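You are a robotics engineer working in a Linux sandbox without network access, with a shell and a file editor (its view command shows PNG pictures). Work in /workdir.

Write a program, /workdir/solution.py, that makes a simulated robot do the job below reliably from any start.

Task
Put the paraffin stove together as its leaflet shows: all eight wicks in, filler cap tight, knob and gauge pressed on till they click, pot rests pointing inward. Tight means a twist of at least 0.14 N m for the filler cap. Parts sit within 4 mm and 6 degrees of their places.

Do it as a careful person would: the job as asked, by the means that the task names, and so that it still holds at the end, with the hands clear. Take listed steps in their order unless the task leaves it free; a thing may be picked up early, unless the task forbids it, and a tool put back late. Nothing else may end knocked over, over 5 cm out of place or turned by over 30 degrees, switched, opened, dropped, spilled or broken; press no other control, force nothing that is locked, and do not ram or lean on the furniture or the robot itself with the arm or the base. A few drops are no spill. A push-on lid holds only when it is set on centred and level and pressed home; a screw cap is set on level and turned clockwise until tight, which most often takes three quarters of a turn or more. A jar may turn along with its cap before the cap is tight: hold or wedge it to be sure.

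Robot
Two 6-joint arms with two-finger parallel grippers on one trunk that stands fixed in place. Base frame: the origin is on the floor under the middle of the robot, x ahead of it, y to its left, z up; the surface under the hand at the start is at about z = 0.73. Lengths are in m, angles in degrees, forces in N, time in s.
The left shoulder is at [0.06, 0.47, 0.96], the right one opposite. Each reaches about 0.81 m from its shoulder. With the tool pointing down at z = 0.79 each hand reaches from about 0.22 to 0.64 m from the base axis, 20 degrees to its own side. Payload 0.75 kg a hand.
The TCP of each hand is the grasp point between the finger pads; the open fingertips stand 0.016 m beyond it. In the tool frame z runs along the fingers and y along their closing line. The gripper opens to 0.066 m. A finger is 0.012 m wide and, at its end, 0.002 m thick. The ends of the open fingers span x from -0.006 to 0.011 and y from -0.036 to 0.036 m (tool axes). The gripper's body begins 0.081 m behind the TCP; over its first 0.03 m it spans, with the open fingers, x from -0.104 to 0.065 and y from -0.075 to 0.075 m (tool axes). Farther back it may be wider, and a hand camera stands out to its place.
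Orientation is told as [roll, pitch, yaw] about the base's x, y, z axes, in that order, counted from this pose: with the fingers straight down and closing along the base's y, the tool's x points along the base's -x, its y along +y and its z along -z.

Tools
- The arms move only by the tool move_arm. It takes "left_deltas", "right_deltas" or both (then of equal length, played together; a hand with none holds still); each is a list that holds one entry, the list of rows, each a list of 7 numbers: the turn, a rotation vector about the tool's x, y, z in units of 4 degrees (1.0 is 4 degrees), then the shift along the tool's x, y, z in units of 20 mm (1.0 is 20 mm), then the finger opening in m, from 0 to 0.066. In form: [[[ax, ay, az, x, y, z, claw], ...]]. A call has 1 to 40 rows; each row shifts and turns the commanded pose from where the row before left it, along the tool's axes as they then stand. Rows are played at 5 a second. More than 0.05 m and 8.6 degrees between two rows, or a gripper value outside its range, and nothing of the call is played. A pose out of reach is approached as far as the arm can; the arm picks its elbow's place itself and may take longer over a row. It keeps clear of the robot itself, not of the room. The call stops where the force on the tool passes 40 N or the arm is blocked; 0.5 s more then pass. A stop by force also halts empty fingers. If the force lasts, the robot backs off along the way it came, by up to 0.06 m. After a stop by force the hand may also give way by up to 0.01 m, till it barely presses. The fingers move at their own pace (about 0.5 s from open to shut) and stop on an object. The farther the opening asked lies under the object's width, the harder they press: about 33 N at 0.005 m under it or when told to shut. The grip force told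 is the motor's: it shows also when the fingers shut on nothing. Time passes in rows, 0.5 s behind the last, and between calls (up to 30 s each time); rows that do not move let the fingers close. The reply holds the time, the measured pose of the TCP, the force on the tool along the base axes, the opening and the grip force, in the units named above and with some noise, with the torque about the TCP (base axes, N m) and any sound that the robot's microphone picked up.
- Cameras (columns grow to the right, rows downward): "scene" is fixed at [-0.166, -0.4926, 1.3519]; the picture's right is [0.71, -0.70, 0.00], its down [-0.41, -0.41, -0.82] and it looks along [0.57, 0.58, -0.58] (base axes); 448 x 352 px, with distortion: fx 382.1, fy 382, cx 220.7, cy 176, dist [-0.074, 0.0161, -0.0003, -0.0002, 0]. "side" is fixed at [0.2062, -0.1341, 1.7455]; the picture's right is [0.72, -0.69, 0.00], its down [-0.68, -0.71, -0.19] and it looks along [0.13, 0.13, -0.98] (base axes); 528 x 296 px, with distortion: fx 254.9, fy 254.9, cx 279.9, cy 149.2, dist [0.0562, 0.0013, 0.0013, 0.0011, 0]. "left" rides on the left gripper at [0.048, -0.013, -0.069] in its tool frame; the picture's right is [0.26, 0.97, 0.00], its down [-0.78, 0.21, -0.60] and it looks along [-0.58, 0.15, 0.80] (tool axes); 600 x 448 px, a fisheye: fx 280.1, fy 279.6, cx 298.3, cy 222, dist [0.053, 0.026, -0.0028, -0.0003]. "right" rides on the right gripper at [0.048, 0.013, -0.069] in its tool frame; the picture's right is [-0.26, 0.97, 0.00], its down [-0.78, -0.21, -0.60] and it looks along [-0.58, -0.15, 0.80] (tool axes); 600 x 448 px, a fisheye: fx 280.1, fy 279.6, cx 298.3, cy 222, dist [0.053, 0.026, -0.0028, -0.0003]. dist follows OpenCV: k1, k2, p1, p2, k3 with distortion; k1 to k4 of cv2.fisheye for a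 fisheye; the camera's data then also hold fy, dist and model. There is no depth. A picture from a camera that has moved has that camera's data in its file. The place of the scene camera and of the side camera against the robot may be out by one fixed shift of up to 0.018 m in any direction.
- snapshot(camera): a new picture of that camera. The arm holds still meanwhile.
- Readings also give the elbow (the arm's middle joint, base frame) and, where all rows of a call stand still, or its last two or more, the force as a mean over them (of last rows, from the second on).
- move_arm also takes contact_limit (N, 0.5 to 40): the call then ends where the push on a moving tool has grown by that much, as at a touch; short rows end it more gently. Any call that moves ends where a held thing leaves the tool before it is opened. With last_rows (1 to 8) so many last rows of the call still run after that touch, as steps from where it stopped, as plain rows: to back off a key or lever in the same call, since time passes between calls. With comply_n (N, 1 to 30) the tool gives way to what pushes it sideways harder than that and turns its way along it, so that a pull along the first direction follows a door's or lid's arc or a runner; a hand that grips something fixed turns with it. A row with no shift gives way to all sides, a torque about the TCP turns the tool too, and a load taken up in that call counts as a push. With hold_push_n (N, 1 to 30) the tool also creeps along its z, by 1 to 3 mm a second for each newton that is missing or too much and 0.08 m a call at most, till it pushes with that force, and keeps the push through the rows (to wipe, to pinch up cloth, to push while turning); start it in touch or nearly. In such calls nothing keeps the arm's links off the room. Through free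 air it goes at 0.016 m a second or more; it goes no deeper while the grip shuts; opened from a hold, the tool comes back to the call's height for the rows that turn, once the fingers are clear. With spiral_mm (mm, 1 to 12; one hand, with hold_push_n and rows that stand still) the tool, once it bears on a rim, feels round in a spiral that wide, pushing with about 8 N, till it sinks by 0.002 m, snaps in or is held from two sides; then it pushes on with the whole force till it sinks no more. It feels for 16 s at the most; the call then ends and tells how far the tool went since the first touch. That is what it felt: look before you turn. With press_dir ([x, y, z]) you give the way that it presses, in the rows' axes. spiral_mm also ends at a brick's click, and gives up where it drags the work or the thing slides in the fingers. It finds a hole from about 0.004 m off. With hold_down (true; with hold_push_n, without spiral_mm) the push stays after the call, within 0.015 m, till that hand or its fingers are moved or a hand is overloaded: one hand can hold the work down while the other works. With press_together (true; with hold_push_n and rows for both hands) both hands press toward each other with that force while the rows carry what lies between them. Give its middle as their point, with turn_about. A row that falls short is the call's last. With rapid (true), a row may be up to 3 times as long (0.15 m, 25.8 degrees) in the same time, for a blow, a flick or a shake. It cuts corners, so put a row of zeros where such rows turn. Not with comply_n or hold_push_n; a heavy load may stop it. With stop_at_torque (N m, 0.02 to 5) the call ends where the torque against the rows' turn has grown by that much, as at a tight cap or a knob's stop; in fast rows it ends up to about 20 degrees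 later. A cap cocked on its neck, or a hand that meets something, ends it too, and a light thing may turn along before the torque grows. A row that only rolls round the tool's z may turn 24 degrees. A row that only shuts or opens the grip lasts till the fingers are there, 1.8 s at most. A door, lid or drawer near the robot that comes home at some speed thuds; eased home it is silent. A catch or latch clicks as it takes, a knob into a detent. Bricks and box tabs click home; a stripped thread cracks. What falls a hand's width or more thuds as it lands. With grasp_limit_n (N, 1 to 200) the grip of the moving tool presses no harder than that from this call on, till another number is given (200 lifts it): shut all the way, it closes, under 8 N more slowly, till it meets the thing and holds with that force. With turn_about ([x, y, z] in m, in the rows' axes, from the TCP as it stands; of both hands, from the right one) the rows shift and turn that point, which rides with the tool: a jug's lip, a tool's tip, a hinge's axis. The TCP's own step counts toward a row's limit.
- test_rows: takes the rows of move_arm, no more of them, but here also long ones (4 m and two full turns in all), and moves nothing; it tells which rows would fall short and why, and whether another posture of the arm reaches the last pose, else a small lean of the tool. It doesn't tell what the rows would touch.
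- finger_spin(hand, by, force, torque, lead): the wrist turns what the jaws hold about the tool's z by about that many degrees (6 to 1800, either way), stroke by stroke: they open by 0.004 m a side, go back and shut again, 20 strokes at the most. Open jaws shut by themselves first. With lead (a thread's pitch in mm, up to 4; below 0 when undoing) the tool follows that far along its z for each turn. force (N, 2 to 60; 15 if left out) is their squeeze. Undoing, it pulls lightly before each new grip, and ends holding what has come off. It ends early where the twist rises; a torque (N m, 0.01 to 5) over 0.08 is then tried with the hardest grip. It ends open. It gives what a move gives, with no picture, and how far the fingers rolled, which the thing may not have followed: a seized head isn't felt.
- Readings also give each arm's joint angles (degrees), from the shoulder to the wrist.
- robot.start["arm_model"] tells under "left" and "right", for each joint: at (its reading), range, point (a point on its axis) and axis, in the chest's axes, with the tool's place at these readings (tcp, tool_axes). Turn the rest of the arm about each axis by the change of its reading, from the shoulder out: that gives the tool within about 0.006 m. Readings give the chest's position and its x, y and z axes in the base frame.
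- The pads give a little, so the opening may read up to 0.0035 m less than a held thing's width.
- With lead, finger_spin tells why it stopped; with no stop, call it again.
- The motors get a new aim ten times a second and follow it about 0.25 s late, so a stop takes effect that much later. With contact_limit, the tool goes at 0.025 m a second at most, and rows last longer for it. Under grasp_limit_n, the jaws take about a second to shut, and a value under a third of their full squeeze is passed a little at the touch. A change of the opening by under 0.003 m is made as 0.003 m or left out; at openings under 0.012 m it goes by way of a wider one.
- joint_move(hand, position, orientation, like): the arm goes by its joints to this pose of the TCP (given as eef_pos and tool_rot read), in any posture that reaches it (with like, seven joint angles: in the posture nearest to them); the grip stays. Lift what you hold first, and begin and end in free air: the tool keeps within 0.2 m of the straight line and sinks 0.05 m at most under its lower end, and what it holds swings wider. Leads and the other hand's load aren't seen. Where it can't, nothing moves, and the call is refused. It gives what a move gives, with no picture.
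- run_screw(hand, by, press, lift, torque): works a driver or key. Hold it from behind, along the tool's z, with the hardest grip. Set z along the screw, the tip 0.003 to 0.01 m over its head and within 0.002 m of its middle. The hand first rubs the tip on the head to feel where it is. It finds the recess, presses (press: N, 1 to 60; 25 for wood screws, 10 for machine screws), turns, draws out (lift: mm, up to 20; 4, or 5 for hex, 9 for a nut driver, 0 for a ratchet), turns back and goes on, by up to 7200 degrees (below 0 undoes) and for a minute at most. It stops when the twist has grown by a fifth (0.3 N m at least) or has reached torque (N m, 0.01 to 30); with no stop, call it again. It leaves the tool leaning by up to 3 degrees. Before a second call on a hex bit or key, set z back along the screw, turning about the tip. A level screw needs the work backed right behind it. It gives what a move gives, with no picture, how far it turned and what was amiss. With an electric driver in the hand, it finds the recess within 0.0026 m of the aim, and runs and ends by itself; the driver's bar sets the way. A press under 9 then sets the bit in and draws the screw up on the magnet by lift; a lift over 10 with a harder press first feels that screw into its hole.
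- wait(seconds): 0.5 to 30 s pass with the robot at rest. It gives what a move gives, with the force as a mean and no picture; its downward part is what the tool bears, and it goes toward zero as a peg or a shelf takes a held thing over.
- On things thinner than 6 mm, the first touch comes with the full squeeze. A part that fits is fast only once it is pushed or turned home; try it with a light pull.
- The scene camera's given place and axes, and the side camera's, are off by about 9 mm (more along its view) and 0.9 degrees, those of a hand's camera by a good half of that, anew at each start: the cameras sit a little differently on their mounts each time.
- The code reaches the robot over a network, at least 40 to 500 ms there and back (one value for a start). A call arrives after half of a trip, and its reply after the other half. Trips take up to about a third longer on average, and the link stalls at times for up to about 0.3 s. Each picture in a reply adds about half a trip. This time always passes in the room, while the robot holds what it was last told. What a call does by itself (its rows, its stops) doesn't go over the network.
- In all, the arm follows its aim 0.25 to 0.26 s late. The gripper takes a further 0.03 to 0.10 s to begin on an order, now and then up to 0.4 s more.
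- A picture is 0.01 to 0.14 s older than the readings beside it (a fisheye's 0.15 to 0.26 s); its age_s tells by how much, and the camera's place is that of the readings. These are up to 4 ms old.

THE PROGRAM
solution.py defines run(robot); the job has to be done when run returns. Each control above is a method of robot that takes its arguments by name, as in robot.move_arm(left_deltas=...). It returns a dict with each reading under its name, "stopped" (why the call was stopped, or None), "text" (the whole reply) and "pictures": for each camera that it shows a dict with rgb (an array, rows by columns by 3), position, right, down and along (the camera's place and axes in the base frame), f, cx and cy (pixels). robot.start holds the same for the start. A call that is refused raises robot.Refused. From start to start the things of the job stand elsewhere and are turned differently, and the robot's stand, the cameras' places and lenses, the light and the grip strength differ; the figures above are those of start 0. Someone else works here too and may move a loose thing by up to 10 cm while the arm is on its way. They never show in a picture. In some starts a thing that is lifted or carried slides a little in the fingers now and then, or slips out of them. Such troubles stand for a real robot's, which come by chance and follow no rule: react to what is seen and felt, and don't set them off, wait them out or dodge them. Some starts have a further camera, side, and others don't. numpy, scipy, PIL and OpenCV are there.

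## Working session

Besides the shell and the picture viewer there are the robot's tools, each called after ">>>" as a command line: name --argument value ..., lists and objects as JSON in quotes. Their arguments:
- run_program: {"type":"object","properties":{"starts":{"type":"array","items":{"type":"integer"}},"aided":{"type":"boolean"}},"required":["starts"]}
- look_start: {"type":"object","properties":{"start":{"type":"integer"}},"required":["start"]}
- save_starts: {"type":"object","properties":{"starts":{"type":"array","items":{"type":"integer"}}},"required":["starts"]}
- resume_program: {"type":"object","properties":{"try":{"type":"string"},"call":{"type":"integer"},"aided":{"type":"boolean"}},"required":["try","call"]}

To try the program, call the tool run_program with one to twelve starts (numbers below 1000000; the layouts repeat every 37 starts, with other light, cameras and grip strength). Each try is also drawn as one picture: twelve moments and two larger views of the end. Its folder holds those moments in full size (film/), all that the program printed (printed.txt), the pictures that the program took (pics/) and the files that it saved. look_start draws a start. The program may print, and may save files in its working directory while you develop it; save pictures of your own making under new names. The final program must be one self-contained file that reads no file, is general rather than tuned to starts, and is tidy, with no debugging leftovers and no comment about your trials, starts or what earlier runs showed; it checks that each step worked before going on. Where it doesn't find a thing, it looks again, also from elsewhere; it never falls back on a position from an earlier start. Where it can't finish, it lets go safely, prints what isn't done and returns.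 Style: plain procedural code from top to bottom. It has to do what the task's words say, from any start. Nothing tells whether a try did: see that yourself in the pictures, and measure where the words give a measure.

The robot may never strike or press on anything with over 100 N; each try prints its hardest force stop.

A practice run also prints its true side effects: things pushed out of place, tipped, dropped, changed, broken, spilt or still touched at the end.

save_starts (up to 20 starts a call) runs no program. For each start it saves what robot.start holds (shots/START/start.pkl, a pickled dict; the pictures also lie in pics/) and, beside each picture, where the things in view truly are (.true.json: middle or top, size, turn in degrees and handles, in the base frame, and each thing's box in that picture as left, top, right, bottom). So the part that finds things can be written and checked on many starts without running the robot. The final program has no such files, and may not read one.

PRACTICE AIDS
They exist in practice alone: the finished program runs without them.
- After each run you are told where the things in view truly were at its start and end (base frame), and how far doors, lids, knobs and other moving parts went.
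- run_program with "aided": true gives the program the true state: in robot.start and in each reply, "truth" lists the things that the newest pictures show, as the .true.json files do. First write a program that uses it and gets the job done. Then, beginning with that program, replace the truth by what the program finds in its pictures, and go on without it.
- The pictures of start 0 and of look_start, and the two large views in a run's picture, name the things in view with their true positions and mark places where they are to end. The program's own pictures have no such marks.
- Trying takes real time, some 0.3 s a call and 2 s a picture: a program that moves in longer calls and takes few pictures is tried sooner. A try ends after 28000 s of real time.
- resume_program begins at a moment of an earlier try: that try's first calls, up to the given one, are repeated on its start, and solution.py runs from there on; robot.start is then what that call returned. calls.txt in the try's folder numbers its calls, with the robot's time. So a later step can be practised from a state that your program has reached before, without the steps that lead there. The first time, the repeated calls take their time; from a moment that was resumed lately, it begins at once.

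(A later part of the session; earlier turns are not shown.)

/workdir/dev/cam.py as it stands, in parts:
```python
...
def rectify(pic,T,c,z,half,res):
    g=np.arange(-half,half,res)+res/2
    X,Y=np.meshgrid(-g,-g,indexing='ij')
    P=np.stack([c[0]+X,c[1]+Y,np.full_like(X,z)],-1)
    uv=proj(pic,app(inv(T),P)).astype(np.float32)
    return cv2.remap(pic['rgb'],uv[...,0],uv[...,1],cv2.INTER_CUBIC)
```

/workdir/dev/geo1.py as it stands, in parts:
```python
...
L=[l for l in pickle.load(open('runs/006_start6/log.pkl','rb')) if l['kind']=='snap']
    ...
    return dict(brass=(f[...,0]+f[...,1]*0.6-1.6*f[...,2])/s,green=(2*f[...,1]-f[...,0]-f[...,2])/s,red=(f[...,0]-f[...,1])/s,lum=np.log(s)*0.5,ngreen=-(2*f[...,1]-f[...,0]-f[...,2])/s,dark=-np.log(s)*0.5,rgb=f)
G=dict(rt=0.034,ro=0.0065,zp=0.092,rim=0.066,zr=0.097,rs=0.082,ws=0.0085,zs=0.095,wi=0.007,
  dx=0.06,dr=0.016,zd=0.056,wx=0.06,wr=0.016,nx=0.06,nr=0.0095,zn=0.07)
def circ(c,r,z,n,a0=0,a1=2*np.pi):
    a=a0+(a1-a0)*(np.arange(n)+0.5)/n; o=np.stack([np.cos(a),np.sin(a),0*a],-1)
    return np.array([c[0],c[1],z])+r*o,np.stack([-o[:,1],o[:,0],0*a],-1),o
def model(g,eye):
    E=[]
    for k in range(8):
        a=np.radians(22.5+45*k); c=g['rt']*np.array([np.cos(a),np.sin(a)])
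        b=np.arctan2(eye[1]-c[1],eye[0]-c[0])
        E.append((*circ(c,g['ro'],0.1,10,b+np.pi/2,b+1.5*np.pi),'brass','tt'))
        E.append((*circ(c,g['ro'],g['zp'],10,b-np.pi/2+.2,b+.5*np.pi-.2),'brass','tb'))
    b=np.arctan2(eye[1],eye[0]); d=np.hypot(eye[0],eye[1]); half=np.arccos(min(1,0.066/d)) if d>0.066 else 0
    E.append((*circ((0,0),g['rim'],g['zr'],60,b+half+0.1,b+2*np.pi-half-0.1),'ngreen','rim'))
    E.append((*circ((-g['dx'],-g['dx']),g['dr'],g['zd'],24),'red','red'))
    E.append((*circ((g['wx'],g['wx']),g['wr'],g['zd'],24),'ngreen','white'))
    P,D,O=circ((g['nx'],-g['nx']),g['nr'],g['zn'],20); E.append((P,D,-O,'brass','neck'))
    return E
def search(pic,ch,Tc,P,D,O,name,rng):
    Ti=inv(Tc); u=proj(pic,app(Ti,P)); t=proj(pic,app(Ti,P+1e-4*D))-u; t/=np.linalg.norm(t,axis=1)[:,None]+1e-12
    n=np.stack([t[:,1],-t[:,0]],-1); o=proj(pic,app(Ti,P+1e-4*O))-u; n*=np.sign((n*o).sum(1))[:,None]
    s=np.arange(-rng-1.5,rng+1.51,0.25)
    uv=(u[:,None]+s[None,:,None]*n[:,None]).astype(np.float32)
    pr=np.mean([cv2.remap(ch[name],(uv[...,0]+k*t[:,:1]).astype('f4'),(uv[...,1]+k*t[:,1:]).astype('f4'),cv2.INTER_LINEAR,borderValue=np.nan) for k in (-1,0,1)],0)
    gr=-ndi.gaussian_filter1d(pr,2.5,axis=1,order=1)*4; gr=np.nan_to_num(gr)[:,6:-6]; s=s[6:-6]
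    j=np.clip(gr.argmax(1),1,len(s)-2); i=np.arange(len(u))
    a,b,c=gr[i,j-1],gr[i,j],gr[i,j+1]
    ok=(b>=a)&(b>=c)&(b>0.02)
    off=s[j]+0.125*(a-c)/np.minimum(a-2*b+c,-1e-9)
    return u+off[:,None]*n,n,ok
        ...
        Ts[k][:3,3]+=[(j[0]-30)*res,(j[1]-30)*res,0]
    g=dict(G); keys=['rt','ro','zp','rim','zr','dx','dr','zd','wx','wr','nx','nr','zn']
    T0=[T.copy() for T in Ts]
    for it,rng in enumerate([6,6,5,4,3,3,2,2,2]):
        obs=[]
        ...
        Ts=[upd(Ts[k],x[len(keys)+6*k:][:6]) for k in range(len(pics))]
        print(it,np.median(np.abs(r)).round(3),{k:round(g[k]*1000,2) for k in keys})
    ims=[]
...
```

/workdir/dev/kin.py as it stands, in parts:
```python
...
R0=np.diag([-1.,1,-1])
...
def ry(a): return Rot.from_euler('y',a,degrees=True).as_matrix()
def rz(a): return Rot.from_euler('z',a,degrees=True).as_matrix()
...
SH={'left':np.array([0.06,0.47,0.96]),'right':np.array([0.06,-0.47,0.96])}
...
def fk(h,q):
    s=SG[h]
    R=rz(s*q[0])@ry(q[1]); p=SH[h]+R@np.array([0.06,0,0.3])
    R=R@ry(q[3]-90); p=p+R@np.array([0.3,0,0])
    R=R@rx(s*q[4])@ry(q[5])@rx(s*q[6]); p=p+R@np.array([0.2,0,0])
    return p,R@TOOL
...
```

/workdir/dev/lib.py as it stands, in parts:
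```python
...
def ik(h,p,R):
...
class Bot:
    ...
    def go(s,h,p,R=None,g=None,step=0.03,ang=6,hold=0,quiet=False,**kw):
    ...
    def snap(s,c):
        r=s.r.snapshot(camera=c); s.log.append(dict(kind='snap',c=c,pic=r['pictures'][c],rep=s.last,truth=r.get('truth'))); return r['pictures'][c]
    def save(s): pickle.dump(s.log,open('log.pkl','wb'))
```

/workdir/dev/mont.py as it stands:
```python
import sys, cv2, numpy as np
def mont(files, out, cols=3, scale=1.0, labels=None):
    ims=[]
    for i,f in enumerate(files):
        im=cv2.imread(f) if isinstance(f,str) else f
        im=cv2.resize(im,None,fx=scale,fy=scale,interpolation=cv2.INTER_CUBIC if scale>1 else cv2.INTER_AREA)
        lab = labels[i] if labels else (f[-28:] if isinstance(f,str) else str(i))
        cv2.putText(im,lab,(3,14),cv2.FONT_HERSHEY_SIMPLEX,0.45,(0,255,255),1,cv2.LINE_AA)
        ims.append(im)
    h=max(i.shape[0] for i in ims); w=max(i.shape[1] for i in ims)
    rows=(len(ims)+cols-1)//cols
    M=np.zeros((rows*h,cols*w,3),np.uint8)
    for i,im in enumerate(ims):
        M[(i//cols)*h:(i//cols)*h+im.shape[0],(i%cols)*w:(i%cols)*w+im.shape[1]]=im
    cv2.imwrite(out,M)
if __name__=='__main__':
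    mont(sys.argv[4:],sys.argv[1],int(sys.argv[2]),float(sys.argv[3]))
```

View /workdir/v/a.png

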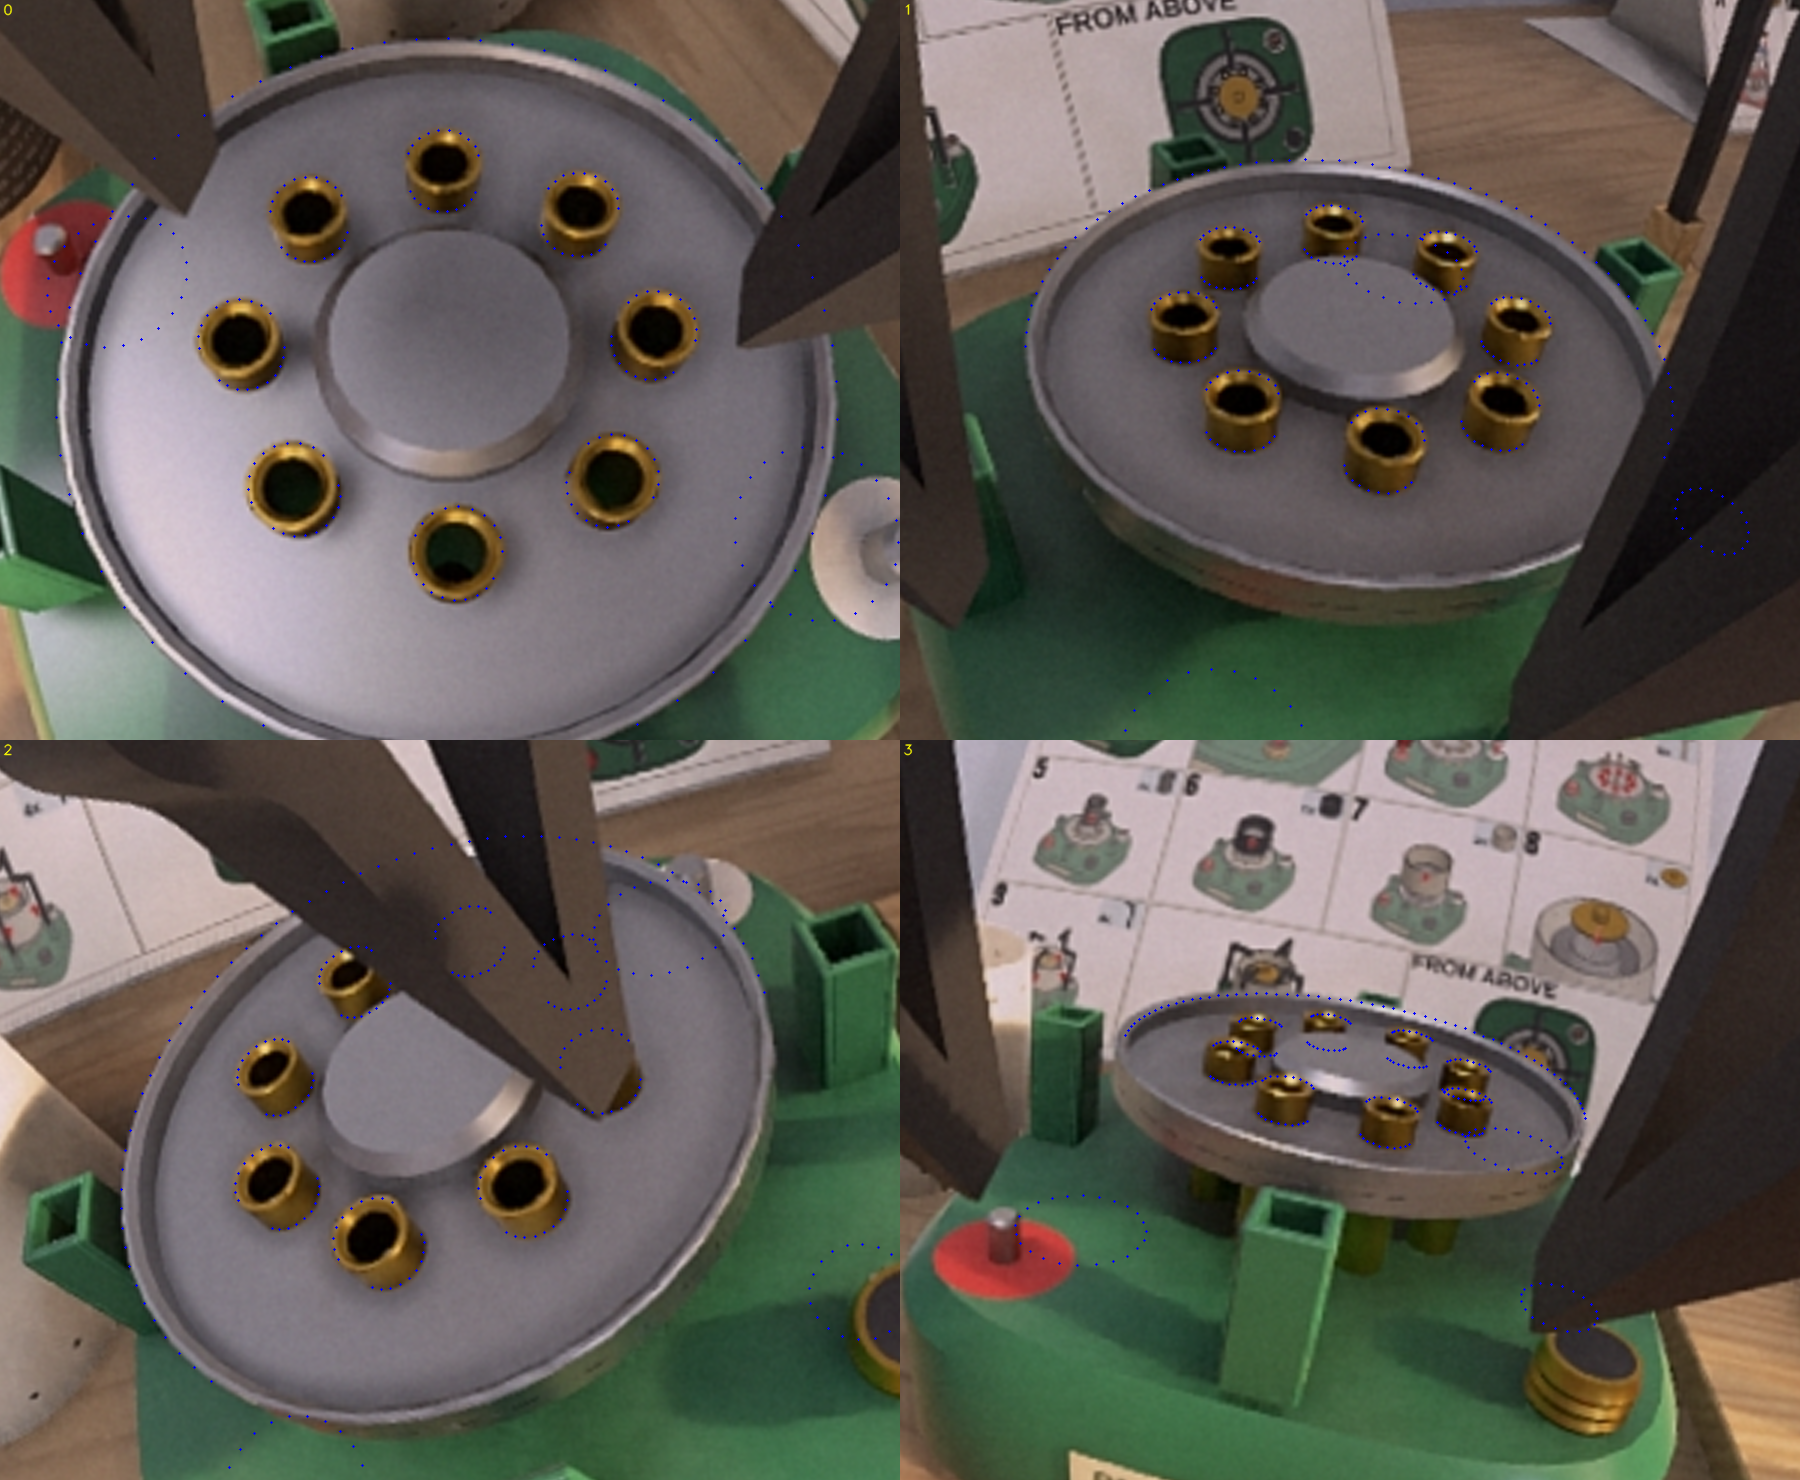

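```bash
cd /workdir; cat > dev/sweep.py <<'EOF'
import sys; sys.path.insert(0,'/workdir/dev')
from geo1 import *
idx,Ts,g=pickle.load(open('dev/geo1.pkl','rb'))
def stack(c,z,half,res,sel=None):
    ims=np.array([rectify(L[i]['pic'],T,c,z,half,res) for i,T in zip(idx,Ts) if i<24 and (sel is None or i in sel)]).astype(float)
    ims[ims.sum(-1)==0]=np.nan
    im=np.nan_to_num(np.nanmedian(ims,0)); im=(255*(im/255)**0.75).astype('uint8')[...,::-1].copy()
    n=im.shape[0]
    for k in range(-4,5):
        v=int(n/2+k*0.005/res); cv2.line(im,(v,0),(v,8 if k else 20),(255,255,0),1); cv2.line(im,(0,v),(8 if k else 20,v),(255,255,0),1)
    return im
ims=[];lab=[]
for c,zs,sel in (((-0.066,-0.066),(0.046,0.050,0.054,0.062,0.066,0.070),(5,6,9,10,11,14,19,20,22)),((0.066,0.066),(0.046,0.050,0.054,0.062,0.066,0.070),(6,7,8,9,10,13,17)),((0.066,-0.066),(0.05,0.06,0.063,0.066,0.069,0.072),(5,6,7,8,11,12,15,18,20,22)),((-0.082,0),(0.088,0.090,0.092,0.094,0.096,0.098),None)):
    for z in zs: ims.append(stack(c,z,0.024,0.00016,sel)); lab.append(f'{c} {z}')
mont(ims,'v/a.png',6,1,lab)
EOF
python3 dev/sweep.py 2>/dev/null
```

```text
(no output)
```

View /workdir/v/a.png

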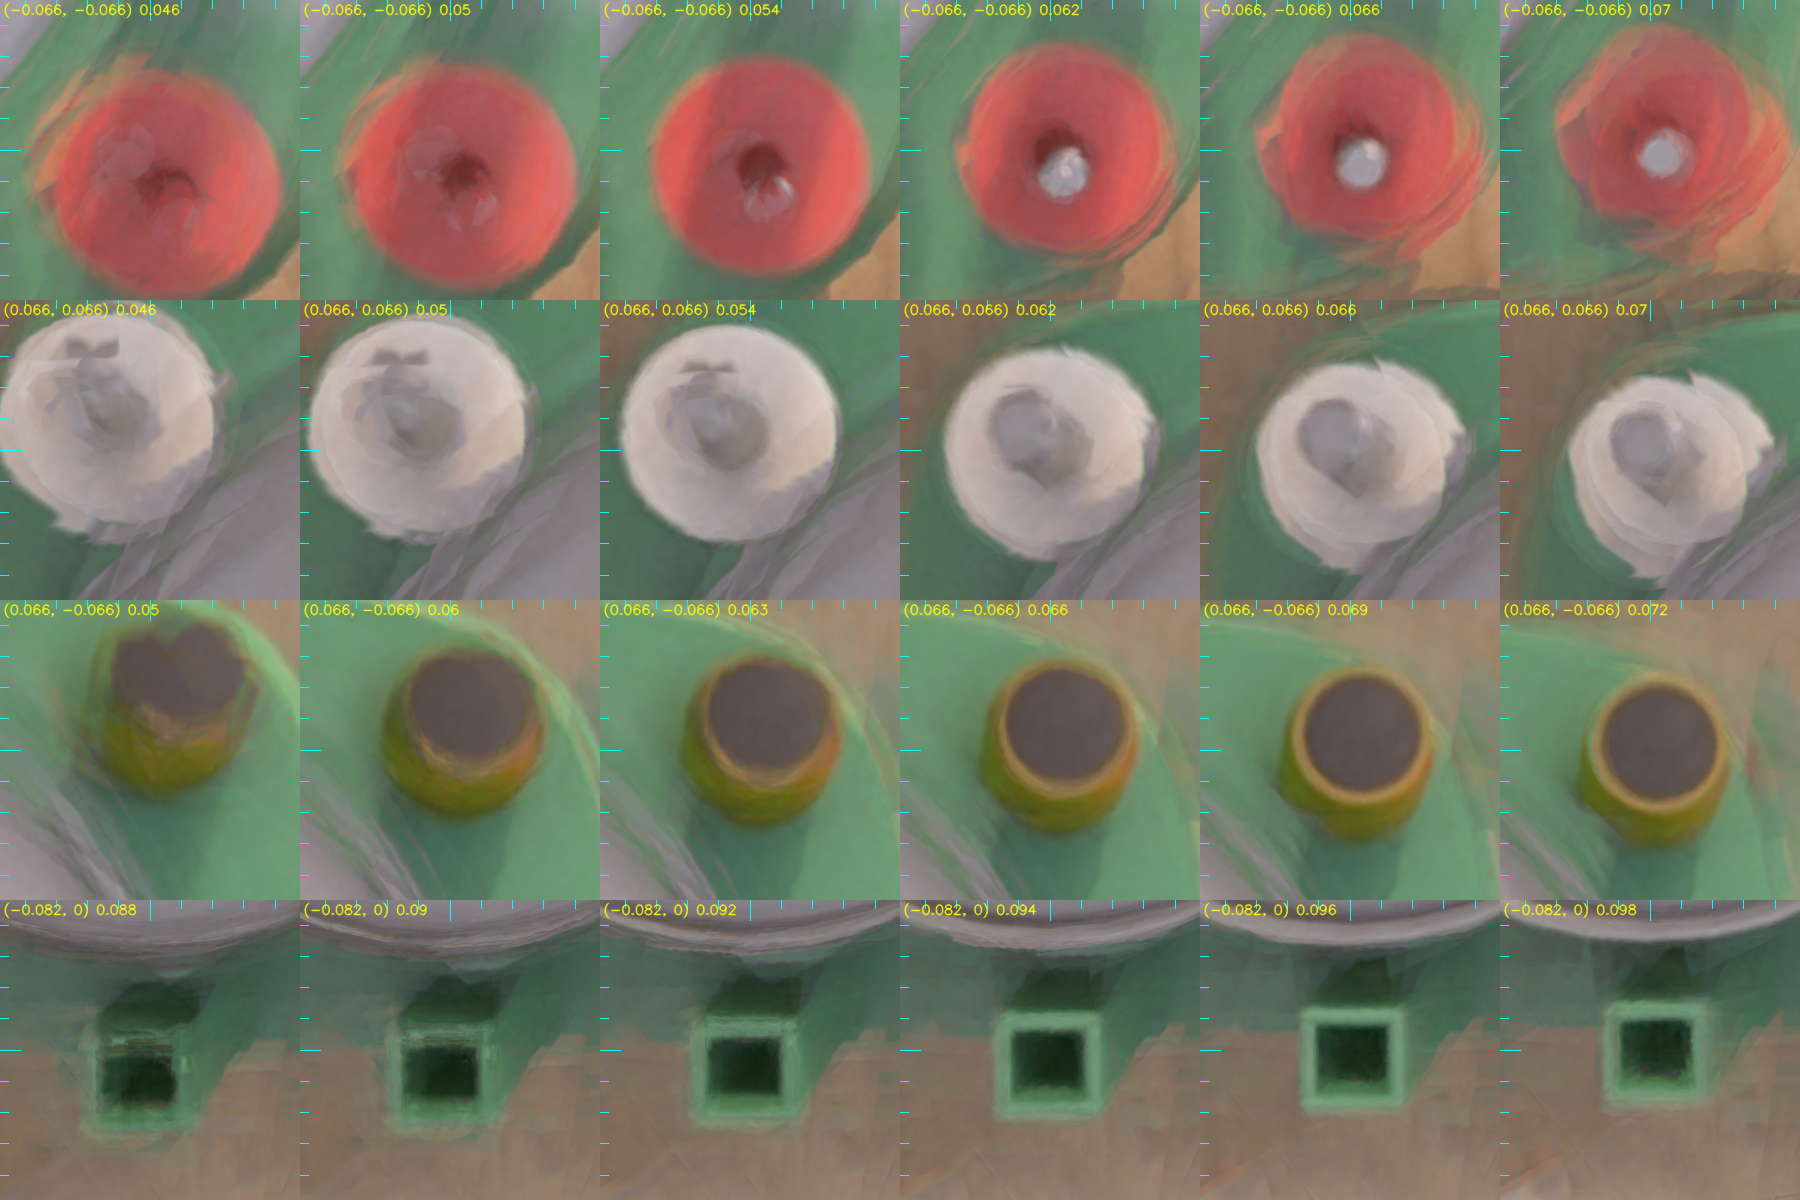

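```bash
cd /workdir; python3 - <<'EOF'
s=open('dev/geo1.py').read()
s=s.replace("dx=0.06,dr=0.016,zd=0.056,wx=0.06,wr=0.016,nx=0.06,nr=0.0095,zn=0.07","dx=0.068,dr=0.0175,zd=0.055,wx=0.068,wr=0.0175,nx=0.068,nr=0.009,zn=0.07,no=0.012,zo=0.07,sr=0.0035,zk=0.069")
s=s.replace("rim=0.066,zr=0.097,rs=0.082","rim=0.0645,zr=0.099,rs=0.0835").replace("wi=0.007","wi=0.006")
s=s.replace("    return E\n","""    c=(g['nx'],-g['nx']); b=np.arctan2(eye[1]-c[1],eye[0]-c[0])
    E.append((*circ(c,g['no'],g['zd'],10,b-np.pi/2+.2,b+.5*np.pi-.2),'red','nb'))
    c=(-g['dx'],-g['dx']); b=np.arctan2(eye[1]-c[1],eye[0]-c[0])
    P,D,O=circ(c,g['sr'],g['zk'],6,b+np.pi/2,b+1.5*np.pi); E.append((P,D,-O,'red','sp'))
    for k in range(4):
        R=rz(90*k); c=R@[g['rs'],0,0]
        for j in range(4):
            o=rz(90*j)[:,0]; t=rz(90*j)[:,1]; s=np.linspace(-0.0045,0.0045,4)[:,None]
            far=o@(eye-rz(90*k)@[0.0835,0,0])<0
            if far: E.append((c+o*g['ws']+s*t+[0,0,g['zs']],t+0*s,o+0*s,'rgb','so'))
            else: E.append((c+o*g['wi']+s*t+[0,0,g['zs']],t+0*s,o+0*s,'dark','si'))
    return E
""")
s=s.replace("""    gr=-ndi.gaussian_filter1d(pr,2.5,axis=1,order=1)*4;""","""    gr=-ndi.gaussian_filter1d(pr,2.5,axis=1,order=1)*4
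    if name=='rgb': gr=np.linalg.norm(gr,axis=-1)/200
    pass;""")
s=s.replace("'nx','nr','zn']","'nx','nr','zn','no','sr','zk','rs','ws','wi','zs']").replace("[6,6,5,4,3,3,2,2,2]","[6,6,5,4,3,3,2,2,2,1.5,1.5,1.5]")
s=s.replace("print(it,","if it>10: print(it,").replace("round(g[k]*1000,2)","float(round(g[k]*1000,2))")
open('dev/geo1.py','w').write(s)
EOF
python3 dev/geo1.py
```

```text
11 0.216 {'rt': 34.0, 'ro': 6.45, 'zp': 92.3, 'rim': 64.6, 'zr': 98.98, 'dx': 68.03, 'dr': 17.08, 'zd': 56.16, 'wx': 68.06, 'wr': 17.5, 'nx': 68.01, 'nr': 8.55, 'zn': 69.87, 'no': 11.36, 'sr': 3.87, 'zk': 67.17, 'rs': 84.05, 'ws': 6.07, 'wi': 5.34, 'zs': 95.17}
5 [-4.1  0.1 -1.2] [-0.84  0.21  0.47] [38.6, 14.4, 0.0, 81.6, 0.1, 83.4, 38.5]
6 [ 2.7  0.9 -0.6] [-0.85 -0.31  0.47] [37.1, 45.9, 0.0, 38.9, -0.1, 95.0, -112.8]
7 [ 0.2  2.8 -0.8] [-0.77 -0.25  0.36] [37.0, 46.5, 0.0, 38.3, 0.2, 95.3, -63.2]
8 [-2.1  3.2 -0.4] [-0.76  0.03  0.28] [37.0, 46.5, 0.0, 38.4, -0.1, 95.3, -13.1]
9 [-3.7  1.2  0. ] [-0.87  0.32  0.26] [37.0, 46.6, 0.0, 38.0, 0.3, 95.3, 36.6]
10 [-3.9 -1.4  1. ] [-1.16  0.28  0.17] [37.0, 46.6, 0.0, 38.5, 0.3, 95.0, 86.7]
11 [-1.7 -2.8  0.8] [-1.1   0.19  0.23] [37.0, 46.6, 0.0, 38.6, 0.1, 95.2, 136.9]
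12 [-1.4 -4.1  0.9] [-1.12  0.18  0.37] [36.9, 46.5, 0.0, 50.2, 0.1, 82.4, 136.9]
13 [-3.3 -2.   1.4] [-1.17  0.33  0.45] [37.0, 46.9, 0.0, 50.4, 0.1, 82.3, 87.5]
14 [-3.7  0.6  0.5] [-0.95  0.22  0.45] [37.0, 46.9, 0.0, 50.5, 0.1, 82.3, 37.3]
15 [-1.6  2.6 -0.4] [-0.75  0.13  0.35] [37.0, 46.9, 0.0, 51.1, 0.0, 82.0, -12.7]
16 [ 0.9  2.8 -0.9] [-0.94 -0.05  0.49] [37.0, 46.9, 0.0, 51.1, 0.2, 82.1, -63.0]
17 [ 3.2  0.9 -0.6] [-1.23 -0.03  0.39] [37.0, 47.0, 0.0, 51.1, 0.2, 82.1, -112.7]
18 [-2.3  3.  -0. ] [-0.77  0.16  0.08] [37.0, 47.0, 0.0, 47.9, 0.2, 86.0, -3.5]
19 [-1.1  1.9  0.1] [-0.69  0.48  0.62] [35.9, 30.7, 0.0, 84.3, 0.0, 66.5, -4.1]
20 [-2.1  2.2  0.4] [-0.94  0.49  0.45] [45.8, 45.2, 0.0, 55.4, -0.1, 79.3, 5.8]
21 [-1.8  2.5 -0.2] [-0.65  0.28  0.45] [29.5, 45.1, 0.0, 58.9, 0.0, 77.5, -10.5]
22 [-1.5  2.2  0.2] [-0.83  0.48  0.57] [42.1, 36.4, 0.0, 75.2, -0.1, 70.1, 2.0]
23 [-2.2  0.6  0.6] [-0.95  0.78  0.57] [48.5, 22.7, 0.0, 87.6, -0.1, 70.6, 48.2]
24 [-3.   0.9 -0.4] [-1.04  1.14  0.41] [58.4, 19.7, 0.0, 107.7, -38.5, 43.6, 85.0]
29 [ 2.4  1.7 -8.1] [ 0.2   2.01 -0.88] [35.7, -10.4, 0.0, 113.6, 0.1, 77.3, 35.5]
30 [ 1.1  2.1 -7.9] [ 0.16  1.8  -0.6 ] [35.6, -10.5, 0.0, 113.6, 0.1, 77.3, 35.5]
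```

```bash
cd /workdir; python3 - <<'EOF'
import cv2,glob,pickle,numpy as np
from dev.mont import mont
L=[l for l in pickle.load(open('runs/006_start6/log.pkl','rb')) if l['kind']=='snap']
def g(im): return (255*np.clip(im/160.,0,1)**0.6).astype('uint8')
a=np.mean([L[i]['pic']['rgb'] for i in range(5,26)],0)[...,::-1]
b=np.mean([L[i]['pic']['rgb'] for i in range(26,35)],0)[...,::-1]
ims=[]
for im in (a,L[24]['pic']['rgb'][...,::-1]):
    im=cv2.resize(g(im)[130:],None,fx=3,fy=3,interpolation=cv2.INTER_CUBIC)
    for x in range(0,600,50): cv2.putText(im,str(x),(x*3,12),0,0.4,(0,0,255)); cv2.line(im,(x*3,0),(x*3,20),(0,0,255))
    for y in range(150,448,50): cv2.putText(im,str(y),(0,(y-130)*3),0,0.4,(0,0,255)); cv2.line(im,(0,(y-130)*3),(20,(y-130)*3),(0,0,255))
    ims.append(im)
cv2.imwrite('v/a.png',np.vstack(ims))
EOF
```

```text
(no output)
```

View /workdir/v/a.png

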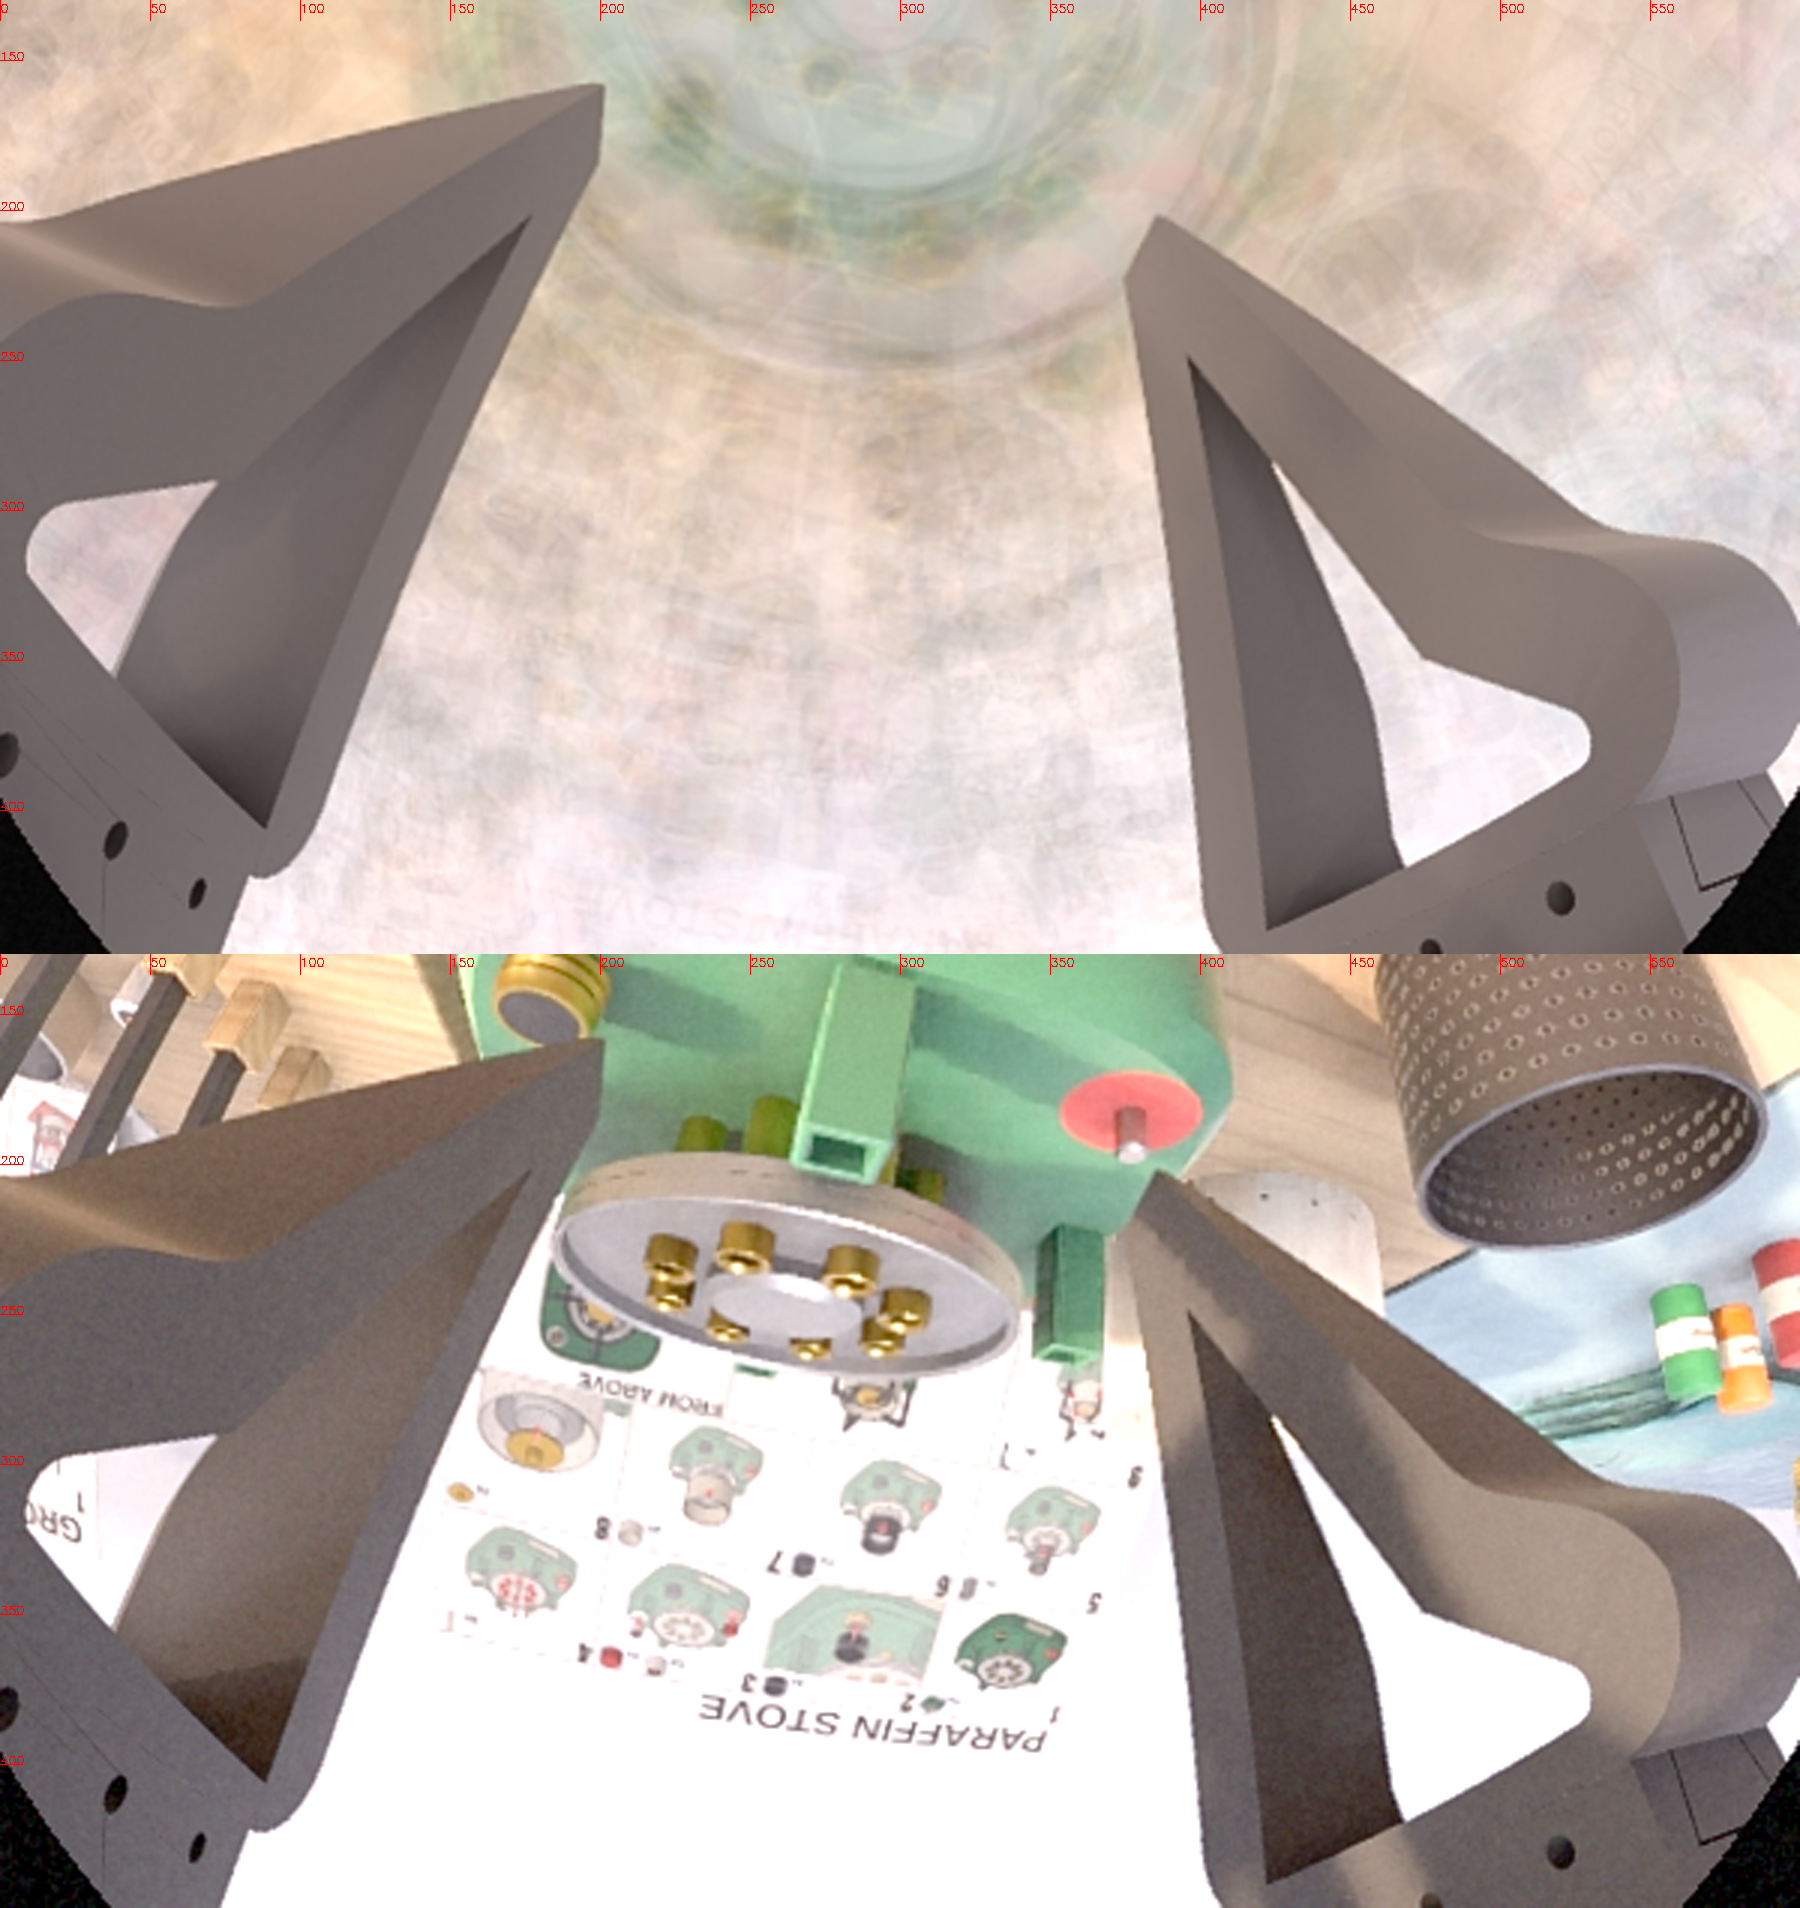

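```bash
cd /workdir; cat > solution.py <<'EOF'
import sys; sys.path.insert(0,'/workdir/dev')
from lib import *
from cam import *
def run(robot):
    b=Bot(robot); rng=np.random.default_rng(1)
    T=[t for t in robot.start['truth'] if t['name']=='stove tank'][0]
    c=np.array(T['centre'])*[1,1,0]+[0,0,0.83]
    b.log.append(dict(kind='start',T=T))
    for h,o in (('left','right'),('right','left')):
        b.go(o,[0.25,SH[o][1]*0.8,1.05],[0,0,0],quiet=True)
        b.go(h,[0.40,SH[h][1]*0.5,1.05],[0,-50,0],quiet=True)
        for g in (0.045,0.028,0.012,0.0,0.066):
            b.go(h,b.cmd[h][0],g=g,hold=4,quiet=True); b.snap(h); b.log[-1]['tag']='fing'
        P=[]
        while len(P)<22:
            p=c+[rng.uniform(-0.2,0.04),rng.uniform(-0.15,0.15),rng.uniform(0.12,0.2)]
            if p[0]>0.56: continue
            v=p-SH[h]; az=np.degrees(np.arctan2(v[1],v[0])); da=rng.uniform(-60,60)
            R=rz(az+da)@ry(-rng.uniform(0,40))@rz(-da)@R0@rz(rng.uniform(-130,130))
            q,d=ik(h,p,R)
            if q is None or d>0.595 or abs(q[6])>150 or q[5]<25: continue
            C=R.T@(c-p)-[0.048,0,-0.069]
            a=np.degrees(np.arctan2(-C[0],C[2])); e=np.degrees(np.arctan2(C[1],np.hypot(C[0],C[2])))
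            if not(12<a<30 and abs(e)<25 and np.linalg.norm(C)<0.3): continue
            P.append((q[6],p,R,q))
        P.sort(key=lambda t:t[0])
        for _,p,R,q in P:
            b.go(h,p,R,hold=2,quiet=True,ang=8); b.snap(h); b.log[-1]['tag']='pose'
        _,p,R,q=min(P,key=lambda t:abs(t[0]))
        b.go(h,p,R,hold=2,quiet=True,ang=8)
        for j in (0,1,3,4,5,6):
            for d in (3,0,-3,0):
                qq=q.copy(); qq[j]+=d; b.go(h,*fk(h,qq),hold=2,quiet=True)
                if d==0: b.snap(h); b.log[-1]['tag']=f'wig{j}'
    b.save()
EOF
```

```text
(no output)
```

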